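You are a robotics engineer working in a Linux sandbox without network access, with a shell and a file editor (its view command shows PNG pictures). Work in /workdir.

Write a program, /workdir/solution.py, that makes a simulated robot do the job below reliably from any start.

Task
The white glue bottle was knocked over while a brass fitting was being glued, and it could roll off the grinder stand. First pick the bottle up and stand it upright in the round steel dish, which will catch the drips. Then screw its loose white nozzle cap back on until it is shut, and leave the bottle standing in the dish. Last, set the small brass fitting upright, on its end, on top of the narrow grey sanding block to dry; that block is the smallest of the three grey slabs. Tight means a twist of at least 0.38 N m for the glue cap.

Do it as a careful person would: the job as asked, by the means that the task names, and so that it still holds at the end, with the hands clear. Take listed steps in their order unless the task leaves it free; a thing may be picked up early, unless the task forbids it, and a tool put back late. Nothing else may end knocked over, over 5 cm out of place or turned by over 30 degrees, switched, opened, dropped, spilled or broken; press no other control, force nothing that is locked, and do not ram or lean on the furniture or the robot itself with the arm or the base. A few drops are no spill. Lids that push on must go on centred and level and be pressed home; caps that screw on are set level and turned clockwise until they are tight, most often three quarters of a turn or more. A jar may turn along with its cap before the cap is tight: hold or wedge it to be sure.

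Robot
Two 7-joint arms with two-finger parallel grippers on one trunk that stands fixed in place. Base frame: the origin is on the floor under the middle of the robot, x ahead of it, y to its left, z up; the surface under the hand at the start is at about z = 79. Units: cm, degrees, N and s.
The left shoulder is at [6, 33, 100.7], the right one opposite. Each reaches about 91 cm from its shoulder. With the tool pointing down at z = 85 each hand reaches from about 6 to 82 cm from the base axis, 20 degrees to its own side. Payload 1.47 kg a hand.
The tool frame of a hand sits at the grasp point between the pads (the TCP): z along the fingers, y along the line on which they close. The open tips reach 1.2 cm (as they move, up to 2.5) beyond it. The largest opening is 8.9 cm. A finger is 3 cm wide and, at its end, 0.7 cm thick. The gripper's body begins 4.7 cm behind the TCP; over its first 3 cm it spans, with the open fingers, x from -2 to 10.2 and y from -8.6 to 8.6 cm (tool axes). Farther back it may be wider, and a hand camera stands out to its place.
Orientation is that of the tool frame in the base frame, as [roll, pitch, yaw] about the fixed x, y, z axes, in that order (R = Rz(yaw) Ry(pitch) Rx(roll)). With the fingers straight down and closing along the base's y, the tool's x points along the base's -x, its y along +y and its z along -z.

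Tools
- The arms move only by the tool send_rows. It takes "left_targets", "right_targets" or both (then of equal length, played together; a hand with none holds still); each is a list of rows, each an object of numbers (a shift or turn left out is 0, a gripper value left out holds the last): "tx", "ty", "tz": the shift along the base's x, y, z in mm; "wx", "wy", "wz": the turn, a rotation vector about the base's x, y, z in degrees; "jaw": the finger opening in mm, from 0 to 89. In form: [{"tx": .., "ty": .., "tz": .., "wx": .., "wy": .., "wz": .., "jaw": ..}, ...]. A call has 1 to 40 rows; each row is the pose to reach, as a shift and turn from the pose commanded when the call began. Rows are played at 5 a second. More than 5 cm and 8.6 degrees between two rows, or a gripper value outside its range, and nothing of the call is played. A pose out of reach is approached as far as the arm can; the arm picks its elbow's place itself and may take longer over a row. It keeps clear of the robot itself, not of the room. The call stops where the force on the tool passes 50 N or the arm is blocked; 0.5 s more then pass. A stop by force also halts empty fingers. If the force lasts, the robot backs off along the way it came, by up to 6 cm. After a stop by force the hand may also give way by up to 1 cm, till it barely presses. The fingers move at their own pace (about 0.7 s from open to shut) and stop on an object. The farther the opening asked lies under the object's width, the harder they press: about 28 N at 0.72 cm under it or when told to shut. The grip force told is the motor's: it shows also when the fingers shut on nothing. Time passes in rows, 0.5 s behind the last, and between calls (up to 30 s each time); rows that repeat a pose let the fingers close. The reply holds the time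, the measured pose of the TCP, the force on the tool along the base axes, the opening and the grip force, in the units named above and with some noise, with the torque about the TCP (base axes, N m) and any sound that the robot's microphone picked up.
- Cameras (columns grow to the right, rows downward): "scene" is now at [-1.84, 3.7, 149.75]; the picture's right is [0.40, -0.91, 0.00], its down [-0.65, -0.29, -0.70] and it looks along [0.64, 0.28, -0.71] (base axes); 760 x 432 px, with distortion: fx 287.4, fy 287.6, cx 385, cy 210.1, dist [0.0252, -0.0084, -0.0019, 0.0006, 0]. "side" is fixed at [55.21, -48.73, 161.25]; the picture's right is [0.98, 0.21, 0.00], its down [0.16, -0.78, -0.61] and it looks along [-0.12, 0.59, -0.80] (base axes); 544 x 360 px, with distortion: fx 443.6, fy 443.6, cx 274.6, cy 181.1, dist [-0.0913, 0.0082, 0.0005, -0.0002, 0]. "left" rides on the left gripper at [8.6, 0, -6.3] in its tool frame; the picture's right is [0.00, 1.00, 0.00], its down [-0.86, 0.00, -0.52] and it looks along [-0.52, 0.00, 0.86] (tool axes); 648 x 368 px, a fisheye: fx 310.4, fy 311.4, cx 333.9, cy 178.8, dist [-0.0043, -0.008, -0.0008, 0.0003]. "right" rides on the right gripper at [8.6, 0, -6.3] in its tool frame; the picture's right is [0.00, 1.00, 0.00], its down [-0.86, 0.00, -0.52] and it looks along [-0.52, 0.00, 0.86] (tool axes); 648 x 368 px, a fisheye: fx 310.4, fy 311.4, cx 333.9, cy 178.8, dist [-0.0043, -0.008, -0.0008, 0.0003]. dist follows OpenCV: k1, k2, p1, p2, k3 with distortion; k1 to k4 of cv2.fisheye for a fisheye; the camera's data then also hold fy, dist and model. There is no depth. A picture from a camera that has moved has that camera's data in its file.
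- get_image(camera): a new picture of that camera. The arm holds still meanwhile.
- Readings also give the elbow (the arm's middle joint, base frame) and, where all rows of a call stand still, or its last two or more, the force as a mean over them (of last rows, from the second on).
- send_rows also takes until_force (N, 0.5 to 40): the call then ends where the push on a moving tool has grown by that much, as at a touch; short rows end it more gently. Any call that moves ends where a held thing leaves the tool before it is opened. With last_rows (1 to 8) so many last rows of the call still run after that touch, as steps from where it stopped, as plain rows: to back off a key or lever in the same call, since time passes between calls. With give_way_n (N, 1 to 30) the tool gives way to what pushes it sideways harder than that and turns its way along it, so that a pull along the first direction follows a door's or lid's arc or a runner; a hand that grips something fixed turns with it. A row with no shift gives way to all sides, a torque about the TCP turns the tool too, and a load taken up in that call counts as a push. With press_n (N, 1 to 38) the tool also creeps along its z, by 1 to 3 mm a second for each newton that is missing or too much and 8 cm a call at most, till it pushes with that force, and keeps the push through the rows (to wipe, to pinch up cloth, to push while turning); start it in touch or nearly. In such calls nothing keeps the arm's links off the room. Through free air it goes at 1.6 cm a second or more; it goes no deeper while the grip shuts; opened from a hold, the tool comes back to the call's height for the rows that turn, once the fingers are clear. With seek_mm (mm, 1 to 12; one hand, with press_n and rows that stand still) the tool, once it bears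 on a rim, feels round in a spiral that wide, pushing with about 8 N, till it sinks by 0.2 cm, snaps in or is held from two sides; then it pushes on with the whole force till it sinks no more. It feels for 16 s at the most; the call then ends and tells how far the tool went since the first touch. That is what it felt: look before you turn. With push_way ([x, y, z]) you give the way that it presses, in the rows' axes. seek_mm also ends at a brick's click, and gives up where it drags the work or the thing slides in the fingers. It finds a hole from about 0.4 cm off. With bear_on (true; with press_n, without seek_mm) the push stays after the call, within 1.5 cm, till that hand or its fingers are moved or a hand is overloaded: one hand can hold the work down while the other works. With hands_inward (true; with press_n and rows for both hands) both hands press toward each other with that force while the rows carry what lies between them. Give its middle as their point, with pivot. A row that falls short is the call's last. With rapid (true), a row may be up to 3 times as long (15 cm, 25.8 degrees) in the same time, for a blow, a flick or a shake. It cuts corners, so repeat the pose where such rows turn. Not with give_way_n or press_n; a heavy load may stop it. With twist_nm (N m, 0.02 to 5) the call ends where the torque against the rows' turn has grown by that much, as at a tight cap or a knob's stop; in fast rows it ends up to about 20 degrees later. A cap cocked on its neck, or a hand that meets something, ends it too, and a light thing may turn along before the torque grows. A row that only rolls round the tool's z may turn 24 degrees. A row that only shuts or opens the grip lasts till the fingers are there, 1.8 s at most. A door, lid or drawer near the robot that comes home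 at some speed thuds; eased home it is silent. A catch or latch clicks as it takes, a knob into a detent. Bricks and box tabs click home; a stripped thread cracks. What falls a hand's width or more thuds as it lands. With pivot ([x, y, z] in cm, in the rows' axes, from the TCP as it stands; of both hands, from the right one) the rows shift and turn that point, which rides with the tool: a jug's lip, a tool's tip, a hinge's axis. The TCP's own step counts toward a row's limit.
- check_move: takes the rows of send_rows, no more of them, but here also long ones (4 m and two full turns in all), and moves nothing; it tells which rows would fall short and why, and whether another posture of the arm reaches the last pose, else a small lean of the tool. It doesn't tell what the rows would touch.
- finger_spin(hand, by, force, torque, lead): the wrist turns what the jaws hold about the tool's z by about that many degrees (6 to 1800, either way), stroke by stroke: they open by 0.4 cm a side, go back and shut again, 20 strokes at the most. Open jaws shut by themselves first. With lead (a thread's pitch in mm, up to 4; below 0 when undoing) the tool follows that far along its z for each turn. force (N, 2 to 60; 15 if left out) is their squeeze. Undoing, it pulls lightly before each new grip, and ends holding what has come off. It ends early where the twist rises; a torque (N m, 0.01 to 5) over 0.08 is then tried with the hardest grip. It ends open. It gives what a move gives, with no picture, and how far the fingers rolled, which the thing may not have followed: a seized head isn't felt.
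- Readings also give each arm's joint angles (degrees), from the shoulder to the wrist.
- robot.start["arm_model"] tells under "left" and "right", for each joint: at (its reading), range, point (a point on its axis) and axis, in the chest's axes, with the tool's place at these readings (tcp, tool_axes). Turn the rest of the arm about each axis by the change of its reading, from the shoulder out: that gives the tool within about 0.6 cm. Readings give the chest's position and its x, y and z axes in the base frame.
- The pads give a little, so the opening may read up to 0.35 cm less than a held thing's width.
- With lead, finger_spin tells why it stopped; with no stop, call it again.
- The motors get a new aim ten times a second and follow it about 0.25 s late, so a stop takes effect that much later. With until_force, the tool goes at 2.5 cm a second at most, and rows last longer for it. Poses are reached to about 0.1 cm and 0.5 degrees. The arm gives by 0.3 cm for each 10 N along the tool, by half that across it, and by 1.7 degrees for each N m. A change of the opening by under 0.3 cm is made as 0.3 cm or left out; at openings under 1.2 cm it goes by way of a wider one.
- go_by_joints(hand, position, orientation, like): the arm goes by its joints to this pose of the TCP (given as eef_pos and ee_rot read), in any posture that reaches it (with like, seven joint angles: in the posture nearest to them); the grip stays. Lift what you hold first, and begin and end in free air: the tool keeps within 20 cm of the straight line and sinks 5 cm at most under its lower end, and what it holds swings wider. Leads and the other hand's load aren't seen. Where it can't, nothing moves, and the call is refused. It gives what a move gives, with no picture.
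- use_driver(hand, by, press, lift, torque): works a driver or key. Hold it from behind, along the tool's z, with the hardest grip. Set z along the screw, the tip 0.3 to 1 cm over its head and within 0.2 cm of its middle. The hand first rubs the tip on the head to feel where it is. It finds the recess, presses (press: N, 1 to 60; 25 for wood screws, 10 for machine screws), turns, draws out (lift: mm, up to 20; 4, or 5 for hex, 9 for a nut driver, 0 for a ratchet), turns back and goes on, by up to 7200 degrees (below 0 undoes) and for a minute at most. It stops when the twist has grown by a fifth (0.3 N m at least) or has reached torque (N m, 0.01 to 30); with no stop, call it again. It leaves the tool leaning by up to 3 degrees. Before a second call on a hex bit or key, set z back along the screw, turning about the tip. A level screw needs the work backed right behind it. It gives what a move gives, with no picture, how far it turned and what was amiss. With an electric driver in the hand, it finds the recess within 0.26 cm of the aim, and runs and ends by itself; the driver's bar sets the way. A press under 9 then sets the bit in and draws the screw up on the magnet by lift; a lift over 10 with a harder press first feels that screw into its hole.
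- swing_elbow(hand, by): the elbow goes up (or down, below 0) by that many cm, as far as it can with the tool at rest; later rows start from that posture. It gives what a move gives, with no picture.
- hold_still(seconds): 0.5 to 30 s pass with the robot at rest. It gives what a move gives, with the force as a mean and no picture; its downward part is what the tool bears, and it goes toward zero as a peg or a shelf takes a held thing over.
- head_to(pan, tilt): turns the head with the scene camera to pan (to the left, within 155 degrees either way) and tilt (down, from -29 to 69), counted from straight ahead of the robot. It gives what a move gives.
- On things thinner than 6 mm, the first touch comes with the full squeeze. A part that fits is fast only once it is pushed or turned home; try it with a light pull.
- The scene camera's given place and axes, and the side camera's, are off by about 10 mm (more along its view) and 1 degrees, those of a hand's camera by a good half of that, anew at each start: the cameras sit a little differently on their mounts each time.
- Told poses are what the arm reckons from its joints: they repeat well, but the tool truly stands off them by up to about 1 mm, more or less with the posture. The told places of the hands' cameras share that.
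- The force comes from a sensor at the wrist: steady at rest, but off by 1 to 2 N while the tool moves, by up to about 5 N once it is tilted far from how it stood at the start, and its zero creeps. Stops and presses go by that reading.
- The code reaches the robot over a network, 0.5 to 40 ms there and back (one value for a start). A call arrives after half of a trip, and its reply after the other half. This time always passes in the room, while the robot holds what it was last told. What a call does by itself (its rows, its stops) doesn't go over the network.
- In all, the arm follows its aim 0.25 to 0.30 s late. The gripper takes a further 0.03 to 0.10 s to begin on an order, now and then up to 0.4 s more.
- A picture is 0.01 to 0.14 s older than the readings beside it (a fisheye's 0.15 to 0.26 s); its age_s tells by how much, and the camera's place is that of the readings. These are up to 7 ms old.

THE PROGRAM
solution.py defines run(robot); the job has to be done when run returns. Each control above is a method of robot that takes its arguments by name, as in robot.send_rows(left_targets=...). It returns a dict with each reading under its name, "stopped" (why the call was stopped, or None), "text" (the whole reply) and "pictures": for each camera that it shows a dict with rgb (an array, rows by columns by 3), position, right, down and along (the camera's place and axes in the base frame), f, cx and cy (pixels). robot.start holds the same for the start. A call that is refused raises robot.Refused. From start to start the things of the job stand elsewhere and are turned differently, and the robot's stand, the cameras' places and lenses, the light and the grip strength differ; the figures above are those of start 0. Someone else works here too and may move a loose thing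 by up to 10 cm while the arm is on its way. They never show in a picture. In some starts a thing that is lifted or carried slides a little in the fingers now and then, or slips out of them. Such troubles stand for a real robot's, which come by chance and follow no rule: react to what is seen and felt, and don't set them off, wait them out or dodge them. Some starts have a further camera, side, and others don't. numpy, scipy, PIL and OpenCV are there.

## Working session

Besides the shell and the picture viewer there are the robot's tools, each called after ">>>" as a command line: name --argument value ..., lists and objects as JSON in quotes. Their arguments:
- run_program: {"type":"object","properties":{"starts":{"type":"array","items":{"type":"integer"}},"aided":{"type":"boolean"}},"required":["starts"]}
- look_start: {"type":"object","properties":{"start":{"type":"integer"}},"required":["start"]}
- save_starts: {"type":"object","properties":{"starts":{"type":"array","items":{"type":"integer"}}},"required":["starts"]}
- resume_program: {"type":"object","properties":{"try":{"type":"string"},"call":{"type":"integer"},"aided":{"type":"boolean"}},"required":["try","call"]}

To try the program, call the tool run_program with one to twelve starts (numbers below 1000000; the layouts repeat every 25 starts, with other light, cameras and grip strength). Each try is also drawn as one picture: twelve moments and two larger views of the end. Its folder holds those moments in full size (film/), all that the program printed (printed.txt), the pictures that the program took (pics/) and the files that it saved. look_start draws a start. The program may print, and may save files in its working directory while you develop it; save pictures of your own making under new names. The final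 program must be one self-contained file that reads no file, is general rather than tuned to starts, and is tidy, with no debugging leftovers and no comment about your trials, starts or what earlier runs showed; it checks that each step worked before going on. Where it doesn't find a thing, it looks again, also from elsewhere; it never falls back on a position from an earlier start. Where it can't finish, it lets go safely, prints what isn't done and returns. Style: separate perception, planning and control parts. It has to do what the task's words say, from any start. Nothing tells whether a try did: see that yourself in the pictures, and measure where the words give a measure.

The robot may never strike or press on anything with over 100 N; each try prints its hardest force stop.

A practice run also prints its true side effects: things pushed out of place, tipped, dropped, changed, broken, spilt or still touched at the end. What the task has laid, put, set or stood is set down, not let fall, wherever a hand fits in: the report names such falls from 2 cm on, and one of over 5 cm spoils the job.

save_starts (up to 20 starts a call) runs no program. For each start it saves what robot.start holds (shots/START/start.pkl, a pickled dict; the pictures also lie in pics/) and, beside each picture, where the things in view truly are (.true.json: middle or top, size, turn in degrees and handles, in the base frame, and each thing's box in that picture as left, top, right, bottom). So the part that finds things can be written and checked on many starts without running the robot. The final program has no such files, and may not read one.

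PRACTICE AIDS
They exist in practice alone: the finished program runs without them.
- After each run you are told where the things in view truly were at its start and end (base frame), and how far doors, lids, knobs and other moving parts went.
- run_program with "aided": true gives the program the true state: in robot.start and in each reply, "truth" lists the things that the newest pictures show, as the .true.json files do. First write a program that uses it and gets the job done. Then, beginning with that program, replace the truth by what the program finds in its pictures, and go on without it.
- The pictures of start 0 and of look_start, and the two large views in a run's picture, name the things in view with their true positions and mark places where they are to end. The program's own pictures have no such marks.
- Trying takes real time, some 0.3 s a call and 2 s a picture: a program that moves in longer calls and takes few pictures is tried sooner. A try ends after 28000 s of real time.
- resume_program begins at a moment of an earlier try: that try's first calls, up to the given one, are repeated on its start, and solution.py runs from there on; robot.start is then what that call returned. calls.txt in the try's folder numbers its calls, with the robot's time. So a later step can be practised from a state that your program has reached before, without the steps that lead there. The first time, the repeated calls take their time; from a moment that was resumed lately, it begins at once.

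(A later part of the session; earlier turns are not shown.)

```bash
cd /workdir && cat src/2a_views* src/2b_find*
```

```text
# ======================================================================================
# Perception: cameras, the relief of the bench, and finding the things
# ======================================================================================

class View:
    """One picture of a hand camera, with the means to go between pixels and places."""

    def __init__(self, hand, picture, tool, opening, mount, other_arm):
        axes = np.array([picture[name] for name in ("right", "down", "along")]).T
        self.hand = hand
        self.tool = tool
        self.other_arm = other_arm
        self.told = Pose(picture["position"], Rotation.from_matrix(axes).as_matrix())
        self.focal = np.array([picture["f"], picture["fy"]])
        self.centre = np.array([picture["cx"], picture["cy"]])
        self.lens = np.r_[picture["dist"][::-1], 1.0]
        self.rgb = np.ascontiguousarray(picture["rgb"], np.uint8)
        self.smooth = cv2.GaussianBlur(self.rgb.astype(np.float32), (0, 0), 0.7)
        self.remount(mount)
        self.clear = (length(self.pixels() - self.centre) < 1.02 * self.focal[0]).astype(np.uint8)
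        self.hide_fingers(opening)

    def remount(self, mount):
        """Correct the told camera pose by `mount`: a turn and a shift in the camera's own axes."""
        self.pose = self.told @ Pose(mount[3:], rotation(mount[:3]))

    def pixels(self):
        return np.indices(self.rgb.shape[:2])[::-1].transpose(1, 2, 0)

    def project(self, points):
        local = (points - self.pose.p) @ self.pose.R
        radius = length(local[..., :2]) + 1e-9
        angle = np.arctan2(radius, local[..., 2])
        bent = angle * np.polyval(self.lens, np.minimum(angle, 1.3) ** 2)
        return local[..., :2] * (bent / radius)[..., None] * self.focal + self.centre

    def own_rays(self, pixels):
        """Directions of pixels in the camera's own axes."""
        offset = (pixels - self.centre) / self.focal
        angle = bent = length(offset)
        for _ in range(5):
            angle = bent / np.polyval(self.lens, angle ** 2)
        return np.concatenate([unit(offset) * np.sin(angle)[..., None], np.cos(angle)[..., None]], -1)

    def sees(self, points):
        """Which of the points fall on the unhidden part of the picture."""
        column, row = np.moveaxis(np.rint(self.project(points)).astype(int), -1, 0)
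        rows, columns = self.clear.shape
        inside = (row >= 0) & (row < rows) & (column >= 0) & (column < columns)
        return inside & (self.clear[row * inside, column * inside] > 0)

    def hide_fingers(self, opening):
        tip = finger_reach(opening)
        for side in (-1, 1):
            for inner, outer, far, near in ((-0.1, 1.3, 0.2, -3), (-0.1, 1.8, -2.2, -6), (-0.7, 2.6, -4.6, -8)):
                across = side * (opening / 2 + np.array([inner, outer]))
                box = self.tool(list(itertools.product((-1.7, 1.7), across, (tip + far, tip + near))))
                cv2.fillConvexPoly(self.clear, cv2.convexHull(np.rint(self.project(box)).astype(np.int32)), 0)


def sample(image, pixels, mode=cv2.INTER_LINEAR):
    return cv2.remap(image, pixels.astype(np.float32), None, mode)


def calibrate(views):
    """The mount error of one camera: features must meet in space, most of them on the table."""
    sift = cv2.SIFT_create(contrastThreshold=0.015)
    features = []
    for view in views:
        mask = cv2.erode(view.clear, np.ones((11, 11), np.uint8))
        points, marks = sift.detectAndCompute(cv2.cvtColor(view.rgb, cv2.COLOR_RGB2GRAY), mask)
        if len(points) > 20:
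            features.append((view, view.own_rays(np.array([point.pt for point in points]) - 0.25), marks))
    matches = []
    for (a, rays_a, marks_a), (b, rays_b, marks_b) in itertools.combinations(features, 2):
        pairs = np.array([(best.queryIdx, best.trainIdx) for best, second
                          in cv2.BFMatcher().knnMatch(marks_a, marks_b, 2) if best.distance < 0.7 * second.distance])
        if len(pairs) > 8 and length(a.told.p - b.told.p) > 3:
            matches.append((a, rays_a[pairs[:, 0]], b, rays_b[pairs[:, 1]]))

    def misfit(mount, table_weight):
        for view in views:
            view.remount(mount)
        terms = [0.7 * mount]
        for a, rays_a, b, rays_b in matches:
            rays_a, rays_b = rays_a @ a.pose.R.T, rays_b @ b.pose.R.T
            plane_a, plane_b = (np.cross(b.pose.p - a.pose.p, rays) for rays in (rays_a, rays_b))
            across = np.cross(rays_a, rays_b)
            distance = (plane_b * across).sum(1) / (across ** 2).sum(1)
            terms += [a.focal[0] * (plane_a * rays_b).sum(1) / np.hypot(length(plane_a), length(plane_b)),
                      table_weight * (a.pose.p[2] + distance * rays_a[:, 2] - TABLE_Z)]
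        return np.concatenate(terms)

    mount = np.zeros(6)
    for scale, table_weight in ((3.0, 0), (1.0, 0), (0.4, 2)):
        mount = least_squares(misfit, mount, args=(table_weight,), loss="cauchy", f_scale=scale, max_nfev=40).x
    for view in views:
        view.remount(mount)
    return mount


def stereo_ranges(view, partner, rays):
    """The distance along each of the view's rays, by matching within the planes that hold both cameras."""
    per_radian, disparities = 300, 160
    base = partner.pose.p - view.pose.p
    normal = unit(np.cross(view.pose.axis, base))
    axes = np.array([unit(base), normal, np.cross(unit(base), normal)])
    local = rays @ axes.T
    along, around = np.arcsin(local[..., 0].clip(-1, 1)), np.arctan2(local[..., 1], local[..., 2])
    origin = np.array([along.min() - disparities / per_radian, around.min()])
    a, b = np.meshgrid(np.arange(origin[0], along.max(), 1 / per_radian),
                       np.arange(origin[1], around.max(), 1 / per_radian))
    directions = np.dstack([np.sin(a), np.cos(a) * np.sin(b), np.cos(a) * np.cos(b)]) @ axes
    images, clear = [], []
    for each in (view, partner):
        pixels = each.project(each.pose.p + directions)
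        images.append(sample((255 * (each.smooth / 255) ** 0.7).astype(np.uint8), pixels))
        clear.append(sample(each.clear, pixels, cv2.INTER_NEAREST) > 0)
    matcher = cv2.StereoSGBM_create(0, disparities, 3, P1=150, P2=1200, disp12MaxDiff=1, uniquenessRatio=10,
                                    speckleWindowSize=120, speckleRange=2, preFilterCap=31,
                                    mode=cv2.STEREO_SGBM_MODE_HH4)
    shift = matcher.compute(*images).astype(np.float32) / 16
    source = (np.arange(shift.shape[1]) - shift).clip(0, shift.shape[1] - 1).astype(int)
    shift[~clear[0] | ~np.take_along_axis(clear[1], source, 1)] = 0
    parallax = sample(shift, (np.dstack([along, around]) - origin) * per_radian, cv2.INTER_NEAREST) / per_radian
    return np.where(parallax > 0.01, length(base) * np.cos(along - parallax) / np.sin(parallax.clip(0.01)), np.nan)


class Grid:
    """Square cells over a level rectangle."""

    def __init__(self, low, high, step):
        self.low, self.step = np.array(low, float), step
        self.shape = tuple(np.rint((np.array(high) - self.low) / step).astype(int) + 1)
        self.xy = self.low + step * np.indices(self.shape).transpose(1, 2, 0)

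    def points(self, z):
        return np.dstack([self.xy, np.broadcast_to(z, self.shape)])

    def cells(self, points):
        cells = np.rint((points[..., :2] - self.low) / self.step).astype(int).clip(0, np.array(self.shape) - 1)
        return cells[..., 0], cells[..., 1]


BENCH = Grid((24, -66), (100, 60), 0.5)
WORK_AREA = Grid((24, -50), (88, 46), 0.25)


def measure_relief(views):
    """The height of the topmost surface over each cell of BENCH; NaN where nothing was seen."""
    def remoteness(a, b):
        apart = length(a.pose.p - b.pose.p)
        return apart + 15 * length(a.pose.axis - b.pose.axis) + 100 * (apart < 3)

    scans, cloud = [], []
    for view in views:
        rays = view.own_rays(view.pixels()) @ view.pose.R.T
        for partner in sorted(views, key=lambda other: remoteness(view, other))[:2]:
            if remoteness(view, partner) < 20:
                ranges = stereo_ranges(view, partner, rays).astype(np.float32)
                scans.append((view, ranges))
                points = (view.pose.p + rays * ranges[..., None])[::2, ::2].reshape(-1, 3)
                cloud.append(points[((points > [*BENCH.low, TABLE_Z - 1]) & (points < [*BENCH.xy[-1, -1], 130])).all(1)])
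    cloud = np.concatenate(cloud)
    cloud = cloud[np.unique(np.floor(cloud / 0.4) @ [1, 1e3, 1e6], return_index=True)[1]]
    support, conflict = np.zeros((2, len(cloud)))
    for view, ranges in scans:
        seen = view.sees(cloud)
        column, row = np.rint(view.project(cloud[seen])).astype(int).T
        beyond = ranges[row, column] - length(cloud[seen] - view.pose.p)
        support[seen] += np.abs(beyond) < 0.6
        conflict[seen] += beyond > 1.5
    cloud = cloud[(support >= 3) & (support > conflict)]
    relief = np.full(BENCH.shape, np.nan)
    np.fmax.at(relief, BENCH.cells(cloud), cloud[:, 2])
    return relief


def without(relief, surface):
    """The relief with the thing that has these surface points taken out of it."""
    footprint = np.zeros(BENCH.shape, np.uint8)
    cv2.fillConvexPoly(footprint, cv2.convexHull(np.int32(BENCH.cells(surface))[::-1].T.copy()), 1)
    near = ndimage.distance_transform_edt(footprint == 0) * BENCH.step < 1.6
    return np.where(near & ~(relief > surface[:, 2].max() + 1.6), TABLE_Z, relief)


def tidied(relief):
    """The relief with unseen cells filled from their neighbours, and without stray specks."""
    nearest_seen = ndimage.distance_transform_edt(np.isnan(relief), return_distances=False, return_indices=True)
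    relief = relief[tuple(nearest_seen)]
    relief = np.minimum(relief, ndimage.rank_filter(relief, -4, size=5))
    return np.where(relief < TABLE_Z + 6, ndimage.grey_opening(relief, 4), relief)


@dataclass
class Sighting:
    """A fitted pose, and how well the pictures bear it out (about 0.3 by chance, 1 at best)."""
    pose: Pose
    merit: float


def scan_edges(shape, pose, views, frame, reach, hidden):
    """Edge strength across the projected outline, every half pixel up to `reach` pixels to each side;
    by how many pixels each outline point moves for a shift or turn about the axes of `frame`;
    and the number of outline points, seen or not."""
    offsets = np.arange(-reach - 0.5, reach + 0.75, 0.5)[:, None]
    strengths, gains, total = [np.zeros((0, len(offsets) - 2))], [np.zeros((0, 6))], 0
    for view in views:
        eye = pose.inverse()(view.pose.p)
        points, directions = shape.outline(eye, max(0.04 * shape.radius, length(eye - shape.middle) / 70))
        points, directions = pose(points), directions @ pose.R.T
        seen = view.sees(points) & ~hidden(view, points)
        if not seen.any():
            continue
        total += len(points)
        points, directions = points[seen], directions[seen]
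        pixels = view.project(points)
        slopes = np.stack([100 * (view.project(points + 0.01 * axis) - pixels) for axis in (X, Y, Z)], -1)
        along = unit(np.einsum("nij,nj->ni", slopes, directions))
        across = along[:, ::-1] * [1, -1]
        lines = sum(sample(view.smooth, (pixels + step * along)[:, None] + offsets * across[:, None])
                    for step in (-1.5, 0, 1.5)) / 3
        strengths.append(length(lines[:, 2:] - lines[:, :-2]) / (lines.mean((1, 2))[:, None] + 30))
        pull = np.einsum("ni,nij->nj", across, slopes)
        gains.append(np.c_[pull @ frame, np.radians(np.cross(points - pose(shape.middle), pull)) @ frame])
    return np.vstack(strengths), np.vstack(gains), total


def fit_outline(shape, guess, views, doubt, hidden, frame=np.eye(3)):
    """Fit the shape's outline to the edges in the views.
    `doubt` says how far the guess may be off: three shifts and three turns, in the axes of `frame`."""
    doubt = np.array(doubt, float)

    def moved(change):
        shift, turn = frame @ (change * doubt)[:3], frame @ (change * doubt)[3:]
        return guess.turned(turn, guess(shape.middle)).shifted(shift)

    change, trials = np.zeros(6), np.random.default_rng(0).normal(size=(700, 6))
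    trials[0] = 0
    for spread, blur, reach in ((1.0, 4.0, 40), (0.35, 2.0, 16), (0.12, 1.0, 8)):
        strength, gain, _ = scan_edges(shape, moved(change), views, frame, reach, hidden)
        if len(gain) < 12:
            return Sighting(guess, 0.0)
        evidence = ndimage.gaussian_filter1d(strength / (strength + 0.08), 2 * blur, axis=1)
        index = np.rint(2 * (reach + (spread * trials * doubt) @ gain.T)).astype(int).clip(0, 4 * reach)
        change = change + spread * trials[evidence[np.arange(len(gain)), index].sum(1).argmax()]

    for window in (2.5, 1.5, 1.0, 1.0):
        strength, gain, total = scan_edges(shape, moved(change), views, frame, 6, hidden)
        if len(gain) < 12:
            return Sighting(guess, 0.0)
        left, level, right = strength[:, :-2], strength[:, 1:-1], strength[:, 2:]
        offsets = np.arange(-5.5, 5.75, 0.5) + 0.25 * (right - left) / (2 * level - left - right).clip(1e-6)
        weights = ((level >= left) & (level > right)) * level / (level + 0.08) / (1 + (offsets / window) ** 2) ** 2
        best = (np.arange(len(gain)), weights.argmax(1))
        weight, miss, gain = weights[best], offsets[best].clip(-6, 6), gain * doubt
        change = change + np.linalg.solve(gain.T * weight @ gain + np.eye(6), gain.T @ (weight * miss) - change)
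    hits = (np.abs(miss) < 1.2) & (level[best] > 0.03) & (level[best] >= 0.7 * strength[:, 7:-7].max(1))
    return Sighting(moved(change), hits.sum() / max(len(hits), 0.3 * total))


def bore_shows(pose, views):
    """Whether the fitting's dark bore is seen where its upper end should be."""
    ring = np.array([heading(yaw) for yaw in range(0, 360, 30)])
    points = pose(FITTING.shape.height * Z + np.array([0.25 * ring, 0.85 * ring]))
    tones = [np.median(sample(view.smooth, view.project(points))[..., 0], 1) for view in views if view.sees(points[0, 0])]
    return bool(tones) and np.median([bore / (rim + 1) for bore, rim in tones]) < 0.6


def fit_resting(thing, guess, views, hidden, tilt_doubt=0.0):
    """Fit a thing that lies or stands on a level support."""
    yaw_doubt = 25 / thing.shape.radius if guess.tilt > 45 or thing is BLOCK else 0
    doubt = (0.5, 0.5, 0.3 if thing is BLOCK else 0.03, tilt_doubt, tilt_doubt, yaw_doubt)
    sighting = fit_outline(thing.shape, guess, views, doubt, hidden)
    if thing is FITTING and guess.tilt < 45:
        sighting.merit *= 1.5 if bore_shows(sighting.pose, views) else 0.5
    return sighting


def fit_held(thing, tool, pose, views, hidden):
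    """Sightings of a thing that was at `pose` in the fingers and may since have slid or turned between them."""
    turn = min(14, 60 / thing.shape.height)
    for slide in itertools.product((0, -1, 1), repeat=3):
        guess = pose.turned(slide[1] * turn * Y, 1.5 * Z).shifted([0.7 * slide[0], 0, 0.7 * slide[2]])
        sighting = fit_outline(thing.shape, tool @ guess, views, (0.3, 0.08, 0.3, 1, turn / 3, 1), hidden, tool.R)
        fitted = tool.inverse() @ sighting.pose
        change = length(thing.centre(fitted) - thing.centre(pose)) + angle_between(fitted.axis, pose.axis) / turn
        yield Sighting(fitted, sighting.merit - 0.04 * change)


def top_view(thing, views, grid, z):
    """How strongly each cell at height `z` looks like the thing, in nearly all views that see it."""
    layers, points = [], grid.points(z)
    for view in views:
        tones = np.log(view.smooth + 8)
        if thing.colour:
            cue = tones @ np.array(thing.colour, np.float32)
        else:
            cue = cv2.morphologyEx(tones[..., 2], cv2.MORPH_GRADIENT, np.ones((3, 3))).clip(0, 0.8)
        cue -= np.median(cue[view.clear > 0])
        layers.append(np.where(view.sees(points), sample(cue, view.project(points)), np.inf))
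    count = np.isfinite(layers).sum(0)
    lowest = np.take_along_axis(np.sort(layers, 0), (count // 4)[None], 0)[0]
    return np.where(count > 0, lowest, 0).astype(np.float32)


def contrast_map(picture, step, section):
    """How far the cells under `section` stand out from those round it, on its weaker sides."""
    gap = ndimage.distance_transform_edt(~ndimage.binary_fill_holes(section)) * step
    rows, columns = np.indices(section.shape) - len(section) // 2
    sector = np.floor(np.arctan2(rows, columns) / (2 * np.pi) * 6) % 6
    contrasts = []
    for k in range(6):
        inside, around = (mask & (sector == k) for mask in (section, (gap > 0.5) & (gap < 1.5)))
        contrasts.append(cv2.filter2D(picture, -1, inside / max(inside.sum(), 1) - around / around.sum()))
    return np.sort(contrasts, 0)[:4].mean(0)


def propose(thing, rest, picture, grid, allowed):
    """The cells and yaws at which a top view looks most like the thing at this rest, with their contrasts."""
    tilt, level = rest
    half = grid.step * np.ceil((max(thing.shape.radius, thing.shape.height / 2) * 1.15 + 1.5) / grid.step)
    patch = Grid((-half, -half), (half, half), grid.step).points(level)
    yaws = np.arange(0, 360, 10 if half > 6 else 30) if tilt or thing is BLOCK else [0]
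    sections = [thing.shape.distance(thing.resting(tilt, yaw, np.zeros(3)).inverse()(patch)) < 0.05 for yaw in yaws]
    contrast = np.array([contrast_map(picture, grid.step, section) for section in sections])
    best = np.where(allowed, contrast.max(0), 0)
    peaks = np.argwhere((best == ndimage.maximum_filter(best, int(half / grid.step))) & (best > 0.5 * thing.contrast))
    peaks = sorted(map(tuple, peaks), key=lambda cell: -best[cell])[:4]
    return [(cell, yaws[contrast[(..., *cell)].argmax()], best[cell]) for cell in peaks]


def search_round(thing, views, grid, support, allowed, hidden):
    """Sightings of a round thing, in any of its rests, on a support at the given height."""
    for tilt, level in thing.rests:
        picture = top_view(thing, views, grid, support + level)
        for cell, yaw, contrast in propose(thing, (tilt, level), picture, grid, allowed):
            spot = np.r_[grid.xy[cell], support]
            nearest = sorted((view for view in views if view.sees(spot + level * Z)),
                             key=lambda view: length(view.pose.p - spot))[:6]
            for turn in (0, 180) if tilt else (0,):
                sighting = fit_resting(thing, thing.resting(tilt, yaw + turn, spot), nearest, hidden)
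                yield Sighting(sighting.pose, sighting.merit * min(1, contrast / thing.contrast))


def search_block(views, relief, hidden):
    """Sightings of the block, as a grey plateau of its size in the relief."""
    height = ndimage.median_filter(np.nan_to_num(relief, nan=TABLE_Z), 3)
    raised = (height > TABLE_Z + BLOCK.shape.height - 1) & (height < TABLE_Z + 3 * BLOCK.shape.height)
    picture = top_view(BLOCK, views, BENCH, height) - np.float32(0.3) * ~raised
    underside = ndimage.median_filter(height, 9) - BLOCK.shape.height - 0.4
    for cell, yaw, _ in propose(BLOCK, BLOCK.rests[0], picture, BENCH, raised):
        yield fit_resting(BLOCK, BLOCK.resting(0, yaw, np.r_[BENCH.xy[cell], underside[cell]]), views, hidden)


def best_of(sightings, least=0.5):
    """The pose of the best sighting, or None if even that is doubtful."""
    best = max(sightings, key=lambda sighting: sighting.merit, default=None)
    return best.pose if best and best.merit >= least else None
```

```bash
cd /workdir && cat src/2c_scene* src/3_planning*
```

```text
class Scene:
    """What is known of the bench: the poses of the things, and the relief of everything else."""

    FIELD_HEIGHT = 50

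    def __init__(self):
        self.poses = {}
        self.set_relief(np.where(BENCH.xy[..., 0] < 56, TABLE_Z + 22, TABLE_Z + 34))   # until the bench is seen

    def set_relief(self, relief):
        self.relief = np.where(relief > TABLE_Z + 1.3, relief - 0.3, 0)
        solid = self.relief[..., None] >= TABLE_Z + np.arange(0, self.FIELD_HEIGHT, BENCH.step)
        self.field = np.full(solid.shape, self.FIELD_HEIGHT, np.float32)
        if solid.any():
            self.field[:] = ndimage.distance_transform_edt(~solid) * BENCH.step

    def distance_to_things(self, points, ignore=()):
        distance = np.full(points.shape[:-1], float(self.FIELD_HEIGHT))
        for thing, pose in self.poses.items():
            if thing not in ignore:
                distance = np.minimum(distance, thing.shape.distance(pose.inverse()(points)))
        return distance

    def distance(self, points, ignore=()):
        """How far points lie from everything on the table but the things in `ignore` (below 0: inside)."""
        cells = (points - [*BENCH.low, TABLE_Z]) / BENCH.step
        distance = ndimage.map_coordinates(self.field, np.moveaxis(cells, -1, 0), order=1, mode="nearest")
        distance = np.minimum(distance, points[..., 2] - self.relief[BENCH.cells(points)])
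        return np.minimum(distance, self.distance_to_things(points, ignore))

    def hides(self, thing, points, eye, other_arm, distance=None):
        """Which points of the thing something else, or the other arm, hides from the eye."""
        sight = points + np.geomspace(0.03, 0.95, 36)[:, None, None] * (eye - points)
        return np.minimum((distance or self.distance)(sight, (thing,)), sphere_distance(sight, other_arm)).min(0) < 0

    def hider(self, thing, distance=None):
        return lambda view, points: self.hides(thing, points, view.pose.p, view.other_arm, distance)

    def dish_floor(self):
        return self.poses[DISH](DISH_FLOOR * Z)

    def block_top(self):
        return self.poses[BLOCK](BLOCK.shape.height * Z)

    def neck(self):
        """The pose of a cap that sits on the bottle's neck."""
        return self.poses[BOTTLE] @ Pose(BOTTLE.shape.height * Z)

    def supports(self, thing, grid):
        """The heights at which the thing may rest, each with the cells where it may."""
        free = self.relief[BENCH.cells(grid.xy)] < TABLE_Z + thing.shape.height + 4
        if thing in (CAP, FITTING) and BOTTLE in self.poses:
            free &= BOTTLE.shape.distance(self.poses[BOTTLE].inverse()(grid.points(TABLE_Z + 3.6))) > 0
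        yield TABLE_Z, free
        if thing is not DISH and DISH in self.poses:
            yield self.dish_floor()[2], free & (length(grid.xy - self.dish_floor()[:2]) < 4.5)
        elif thing is BOTTLE:
            yield TABLE_Z + DISH_FLOOR, free & (self.relief[BENCH.cells(grid.xy)] > TABLE_Z + 14)
        if thing is FITTING and BLOCK in self.poses:
            top = self.block_top()[2]
            yield top, BLOCK.shape.distance(self.poses[BLOCK].inverse()(grid.points(top))) < 0.1

    def sightings(self, thing, views, grid, hidden):
        for support, allowed in self.supports(thing, grid):
            if allowed.any():
                yield from search_round(thing, views, grid, support, allowed, hidden)
        if thing is CAP and BOTTLE in self.poses and self.poses[BOTTLE].tilt < 10:
            yield fit_outline(CAP.shape, self.neck(), views, (0.3, 0.3, 0.3, 0, 0, 0), hidden)
        if thing is DISH and BOTTLE in self.poses and self.poses[BOTTLE].tilt < 10:
            yield fit_resting(DISH, Pose([*self.poses[BOTTLE].p[:2], TABLE_Z]), views, hidden)

    def survey(self, views):
        """Find all things anew, and take the rest of the relief as fixed."""
        relief, self.poses = measure_relief(views), {}
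        for thing in (BLOCK, BOTTLE, DISH, CAP, FITTING):
            self.relief, hidden = tidied(relief), self.hider(thing, self.distance_to_things)
            pose = best_of(search_block(views, relief, hidden) if thing is BLOCK
                           else self.sightings(thing, views, WORK_AREA, hidden))
            if pose:
                self.poses[thing] = pose
                relief = without(relief, pose(thing.shape.surface))
        self.set_relief(tidied(relief))

    def is_still_there(self, thing, view):
        pose = best_of([fit_resting(thing, self.poses[thing], [view], self.hider(thing))], least=0.4)
        return pose is not None and thing.is_near(pose, self.poses[thing])

    def find_again(self, thing, view):
        """Update the thing's pose from a new view, also if it was moved. Tells whether it was seen."""
        last, hidden = self.poses[thing], self.hider(thing)
        pose = best_of([fit_resting(thing, last, [view], hidden)], least=0.55)
        if pose is None and thing is not BLOCK:
            around = Grid(thing.centre(last)[:2] - 20, thing.centre(last)[:2] + 20, 0.25)
            pose = best_of(self.sightings(thing, [view], around, hidden))
        if pose:
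            self.poses[thing] = pose
        return pose is not None

    def bottle_stands_in_dish(self):
        if BOTTLE not in self.poses or DISH not in self.poses:
            return False
        return self.poses[BOTTLE].tilt < 5 and length(self.poses[BOTTLE].p - self.dish_floor()) < 1.7

    def cap_is_on_neck(self):
        return CAP in self.poses and BOTTLE in self.poses and length(self.poses[CAP].p - self.neck().p) < 1.0

    def fitting_stands_on_block(self):
        if FITTING not in self.poses or BLOCK not in self.poses:
            return False
        on_top = self.poses[BLOCK].inverse()(self.poses[FITTING].p) - BLOCK.shape.height * Z
        return self.poses[FITTING].tilt < 10 and (np.abs(on_top) < [8.0, 2.7, 1.2]).all()


# ======================================================================================
# Planning: where to grip, where to look from, and by which way to get there
# ======================================================================================

HOVER = 9.0            # the hand looks at a thing from this far before it goes in
CAP_GRIP_HEIGHT = 1.0  # on its skirt
STROKE = 75            # one turn of the wrist on the cap
REST_JOINTS = np.array([0.0, -58, -5, 134, -5, 105, -125])
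WORK_JOINTS = np.array([25.0, -15, 3, 108, 0, 88, 0])
LEVERS = np.array([0.8, 0.8, 0.6, 0.6, 0.3, 0.4, 0.2])   # about how far the arm sweeps for a degree of each joint
CAMERA = np.array([8.6, 0.0, -6.3])
GAZE = unit(np.array([-0.62, 0.0, 0.78]))   # a line of sight that passes clear of the fingers


def survey_poses(hand, shift):
    """Two rows of neighbouring views for the relief, then two turned ones for the calibration."""
    views = ((35, 26, 112, 20, -5), (36, 18, 112, 10, -5), (37, 10, 112, 0, -5), (37, 2, 111, 0, -5),
             (44, -1, 115, 0, 28), (44, 6, 116, 0, 28), (44, 13, 116, 5, 28), (44, 20, 116, 10, 28),
             (40, 10, 110, 80, -5), (40, 6, 110, 170, -30))
    return [Pose([x, y * SIDE[hand], z], tool_axes(yaw * SIDE[hand], lean)).shifted(shift) for x, y, z, yaw, lean in views]


def opening_for(thing, play=2.4):
    return min(FULL_OPENING, thing.width + play)


def drawn_back(tool, distance=HOVER):
    """The tool out of a grip: straight up if it points down more or less, else back along its fingers."""
    return tool.shifted(distance * (Z if tool.tilt > 130 else -tool.axis))


def way_out(tool):
    return [drawn_back(tool, distance) for distance in np.linspace(0, HOVER, 4)]


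def moved_along(tool, thing, before, after):
    """The tool pose shifted and turned as the thing was from one pose to the other."""
    centre = thing.centre(before)
    return tool.turned(swing(before.axis, after.axis), centre).shifted(thing.centre(after) - centre)


def upright_at(pose, spot):
    """The pose with its foot on the spot and its axis upright, turned as little as that takes."""
    return Pose(spot, rotation(swing(pose.axis, Z)) @ pose.R)


def dish_spots(scene):
    """Where the bottle may stand, each place with a cost for being off the middle."""
    middle = scene.dish_floor()
    return [(middle, 0.0)] + [(middle + 0.6 * heading(yaw), 1.5) for yaw in range(0, 360, 90)]


def block_spots(scene):
    return [(scene.block_top() + along * scene.poses[BLOCK].R[:, 0], 0.3 * abs(along)) for along in (0, -3, 3)]


@dataclass(frozen=True)
class Grip:
    """A thing in the hand, with its pose in the tool frame."""
    thing: Thing
    pose: Pose

    def tool_for(self, thing_pose):
        return thing_pose @ self.pose.inverse()


@dataclass(frozen=True)
class Stance:
    """An arm at one moment, real or planned."""
    hand: str
    tool: Pose
    opening: float
    grip: Grip = None
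    joints: np.ndarray = None

    def load(self):
        return (self.grip.thing,) if self.grip else ()

    def hand_spheres(self):
        """The gripper and what it holds, in the tool frame."""
        spheres = gripper_spheres(round(self.opening, 1))
        if self.grip:
            surface = self.grip.pose(self.grip.thing.shape.surface)
            spheres = np.vstack([spheres, np.c_[surface, np.zeros(len(surface))]])
        return spheres


def straight(start, end, step=2.5, turn=6.5):
    """Tool poses in small steps from one pose to another, without the first."""
    shift, rotvec = end.p - start.p, rotation_vector(end.R @ start.R.T)
    count = int(max(length(shift) / step, length(rotvec) / turn)) + 1
    return [Pose(start.p + part * shift, rotation(part * rotvec) @ start.R) for part in np.arange(1, count + 1) / count]


def between(a, b, sweep):
    """Joint angles in steps of at most `sweep` from a to b, without the first."""
    return np.linspace(a, b, int(length((b - a) * LEVERS) / sweep) + 2)[1:]


def shortest_line(nodes, passable):
    """The corners of the shortest passable line from the first of these postures to the second, or None."""
    costs, passed = cdist(nodes * LEVERS, nodes * LEVERS) + 4, set()
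    for _ in range(600):
        distances, following = dijkstra(costs, indices=1, return_predecessors=True)
        if distances[0] == np.inf:
            break
        path = [0]
        while path[-1] != 1:
            path.append(following[path[-1]])
        for a, b in zip(path, path[1:]):
            if (a, b) not in passed and not passable(nodes[a], nodes[b]):
                costs[a, b] = costs[b, a] = np.inf
                break
            passed.add((a, b))
        else:
            return nodes[path]
    return None


def grasp_pose(thing, pose, height, yaw, lean):
    """The tool pose that pinches the thing `height` up its axis, with the fingertips clear of its support."""
    axes, pinch = tool_axes(yaw, lean), pose(height * Z)
    sine, cosine = np.abs(heading(lean)[1::-1])
    overlap = (pinch[2] - thing.lowest(pose) - 0.4 - 1.5 * sine) / cosine
    return Pose(pinch, axes).backed(max(0.7, finger_reach(thing.width) - overlap))


def grasp_choices(thing, pose):
    """Tool poses that grip the thing so that it can be stood upright, each with a cost for its awkwardness."""
    heights, leans, best_lean = {BOTTLE: ((9.5, 10.3, 11.1, 8.7), (62, 55, 69, 75, -62), 62),
                                 CAP: ((CAP_GRIP_HEIGHT,), (0,), 0),
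                                 FITTING: ((1.6,), (0, 15, -15, 25, -25, 35, -35), 0)}[thing]
    for height, lean in itertools.product(heights, leans):
        cost = 0.3 * abs(height - heights[0]) + min(abs(lean - best_lean), 60) / 30
        if pose.tilt < 45:
            for yaw in range(0, 360, 15):
                yield grasp_pose(thing, pose, height, yaw, lean), cost
        else:
            for yaw, tipped in ((0, lean - pose.tilt), (180, lean + pose.tilt)):
                if abs(tipped) < 50:
                    yield grasp_pose(thing, pose, height, bearing(pose.axis) + yaw, tipped), cost


def worry(clearance):
    """The cost of coming this near to something."""
    return 8 * np.exp(-clearance / 0.8) if clearance > -0.4 else np.inf


def strain(joints):
    """The cost of a posture: for being unlike the usual one, and for being near its limits."""
    limits = max(0, abs(joints[6]) - 160) / 15 + max(0, 55 - joints[3]) / 15 + max(0, 15 - abs(joints[5])) / 15
    return length((joints - WORK_JOINTS)[:6]) / 150 + limits


class Planner:
    def __init__(self, arms, scene):
        self.arms, self.scene = arms, scene
        self.dice = np.random.default_rng(0)

    def spheres(self, stance):
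        """The whole arm in the base frame."""
        return np.vstack([placed(stance.hand_spheres(), stance.tool), self.arms[stance.hand].link_spheres(stance.joints)])

    def clearance(self, spheres, ignore=(), other_arm=None):
        """The smallest gap between each set of spheres and anything else.
        The table is known well and may be nearer; the other arm is given more room."""
        centres, radii = spheres[..., :3], spheres[..., 3]
        height = centres[..., 2] - TABLE_Z
        distance = np.minimum(self.scene.distance(centres, ignore), np.where(height < radii - 0.5, -9, height + 2.5))
        if other_arm is not None:
            distance = np.minimum(distance, sphere_distance(centres, other_arm) / 2 + radii / 2)
        return (distance - radii).min(-1)

    def hand_clearance(self, stance, tools, ignore=(), other_arm=None):
        """The clearance of the gripper and its load at each of the tool poses."""
        spheres = stance.hand_spheres()
        return self.clearance(np.array([placed(spheres, tool) for tool in tools]), ignore + stance.load(), other_arm)

    def trace(self, stance, tools, other_arm=None):
        """Follow tool poses as the arm would. Gives the stance at the end, or None if
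        one is out of reach, and the clearance of the links at each."""
        arm, joints, clearances = self.arms[stance.hand], stance.joints, np.full(len(tools), -np.inf)
        for index, tool in enumerate(tools):
            joints = arm.solve(tool, joints)
            if joints is None:
                return None, clearances
            clearances[index] = self.clearance(arm.link_spheres(joints), stance.load(), other_arm)
        return replace(stance, tool=tools[-1], joints=joints), clearances

    def onward(self, stance, tool):
        """The stance after a straight move to a tool pose nearby, or None."""
        return self.trace(stance, straight(stance.tool, tool))[0]

    def at_joints(self, stance, joints):
        return replace(stance, tool=self.arms[stance.hand].forward(joints)[0], joints=joints)

    def way(self, stance, goal, other_arm, margin):
        """Joint angles that lead to `goal` with a margin to everything, less of it near the ends; or None.
        It is the shortest clear line through a roadmap of random postures."""
        def clearance(joints):
            there = self.at_joints(stance, joints)
            if stance.load() == (BOTTLE,) and (there.tool @ stance.grip.pose).tilt > 100:   # it would drip
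                return -np.inf
            return self.clearance(self.spheres(there), stance.load(), other_arm)

        def is_clear(joints):
            return clearance(joints) >= min(margin, *(at_ends - 0.3 + 0.06 * length((ends - joints) * LEVERS)))

        def passable(a, b):
            return all(map(is_clear, self.dice.permutation(between(a, b, 2.0))))

        ends = np.array([stance.joints, goal])
        at_ends = np.array([clearance(joints) for joints in ends])
        if passable(*ends):
            return ends
        on_line = ends[0] + self.dice.uniform(-0.2, 1.2, (300, 1)).clip(0, 1) * (ends[1] - ends[0])
        aside = self.dice.normal(size=(300, 7)) * self.dice.uniform(1, 12, (300, 1)) / LEVERS
        postures = (on_line + aside).clip(*self.arms[stance.hand].limits)
        return shortest_line(np.array([*ends, *filter(is_clear, postures)]), passable)

    def posture(self, hand, goal):
        """The joints with which the arm would arrive at the goal from its usual posture, or None."""
        arm = self.arms[hand]
        joints = arm.rolled(WORK_JOINTS, goal)
        for tool in straight(arm.forward(joints)[0], goal, step=12, turn=20):
            joints = arm.solve(tool, joints, any_roll=True)
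            if joints is None:
                return None
        return joints if abs(joints[6]) < arm.limits[1, 6] else None

    def assess(self, stance, tools, ignore=(), other_arm=None):
        """The cost of passing through these tool poses, and the stance at the first; (inf, None) if it can't be done."""
        cost = worry(self.hand_clearance(stance, tools, ignore, other_arm).min())
        joints = None if cost == np.inf else self.posture(stance.hand, tools[0])
        if joints is None:
            return np.inf, None
        stance = replace(stance, tool=tools[0], joints=joints)
        last, link_clearance = self.trace(stance, tools, other_arm)
        if last is None:
            return np.inf, None
        return cost + strain(joints) + strain(last.joints) + worry(link_clearance.min()), stance

    def grasps(self, hand, thing, ignore=()):
        """The ways for this hand to grip the thing where it is, as (cost, stance at the grip)."""
        pose, found = self.scene.poses[thing], []
        for tool, awkwardness in grasp_choices(thing, pose):
            cost, stance = self.assess(Stance(hand, tool, opening_for(thing)), way_out(tool), (thing, BLOCK, *ignore))
            if stance:
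                found.append((cost + awkwardness, stance))
        return sorted(found, key=lambda item: item[0])

    def grasps_before(self, later, thing):
        """Stances in which to grip the thing, the best first, if the hand is to go on to the stance `later`."""
        grasps = self.grasps(later.hand, thing)
        return [stance for _, stance in sorted(grasps, key=lambda item: item[0] + length(item[1].joints - later.joints) / 150)]

    def placings(self, hand, grip, spots, support):
        """The ways to stand the held thing on one of the spots and to draw back, as (cost, stance at the spot)."""
        found = []
        for (spot, awkwardness), spin in itertools.product(spots, range(0, 360, 12)):
            tool = grip.tool_for(Pose(spot, rotation(spin * Z)))
            holding = Stance(hand, tool, grip.thing.width, grip)
            above = [tool.shifted(rise * Z) for rise in (0.5, 2.5, 5)]
            cost, stance = self.assess(holding, above, (support,))
            if stance:
                empty = Stance(hand, tool, opening_for(grip.thing, 1.2))
                cost += worry(self.hand_clearance(empty, way_out(tool), (grip.thing, BLOCK)).min())
                found.append((cost + awkwardness, replace(stance, tool=tool)))
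        return sorted((item for item in found if item[0] < np.inf), key=lambda item: item[0])

    def carries(self, thing, spots, support):
        """Stances in which to grip the thing so that it can then be stood on one of the spots, the best first."""
        found = []
        for hand in SIDE:
            known = {}
            for cost, stance in self.grasps(hand, thing):
                grip = Grip(thing, stance.tool.inverse() @ self.scene.poses[thing])
                kind = tuple(np.round(np.r_[grip.pose.p, grip.pose.axis], 1))
                if kind not in known:
                    known[kind] = self.placings(hand, grip, spots, support)
                found += [(cost + later + length(stance.joints - end.joints) / 150, stance) for later, end in known[kind][:8]]
        ranked = {id(stance): stance for _, stance in sorted(found, key=lambda item: item[0])}
        return list(ranked.values())

    def screwings(self):
        """Pairs of stances, the best first: one hand on the cap at the start of a stroke, the other on the bottle."""
        neck, found = self.scene.neck(), []
        for turner in SIDE:
            holds = [item for item in self.grasps(OTHER[turner], BOTTLE, (CAP,)) if item[1].tool.R[2, 0] < 0][:30]
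            for yaw in range(0, 360, 15):
                first = grasp_pose(CAP, neck, CAP_GRIP_HEIGHT, yaw, 0)
                sweep = [first.shifted(6 * Z), *(first.turned(-turn * Z, first.p) for turn in np.linspace(0, STROKE, 5))]
                cost, turning = self.assess(Stance(turner, first, opening_for(CAP, 1.0)), sweep, (BOTTLE, CAP))
                if turning:
                    swept = np.vstack([self.spheres(turning), *(placed(turning.hand_spheres(), tool) for tool in sweep)])
                    sight = capsule(neck(Z), sweep[0](CAMERA), 1.2)
                    for hold_cost, holding in holds:
                        holder = self.spheres(holding)
                        gaps = [(sphere_distance(each[:, :3], holder) - each[:, 3]).min() for each in (swept, sight)]
                        found.append((cost + hold_cost + worry(gaps[0]) + worry(gaps[1] + 1), replace(turning, tool=first), holding))
        return [item[1:] for item in sorted(found, key=lambda item: item[0]) if item[0] < np.inf]

    def lookouts(self, stance, things, other_arm, used=()):
        """Stances in which this hand's camera has a free view of the things, unlike the `used` ones; best first."""
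        poses, found = self.scene.poses, []
        aim = np.mean([thing.centre(poses[thing]) for thing in things], 0)
        for yaw, lean, distance in itertools.product(range(0, 360, 30), (-20, 0, 20), (25, 32, 39)):
            axes = tool_axes(yaw, lean)
            tool = Pose(aim - axes @ (CAMERA + distance * GAZE), axes)
            cost, there = self.assess(stance, [tool], (), other_arm)
            if there:
                cost += worry(self.clearance(self.spheres(there), (), other_arm) / 3)
                for thing in things:
                    cost += 6 * self.scene.hides(thing, poses[thing](thing.shape.surface), tool(CAMERA), other_arm).mean()
                cost += sum(max(0, 5 - length(tool(CAMERA) - old.tool(CAMERA)) / 4) for old in used)
                found.append((cost + length(there.joints - stance.joints) / 300 + distance / 30, there))
        return [there for cost, there in sorted(found, key=lambda item: item[0]) if cost < np.inf]
```

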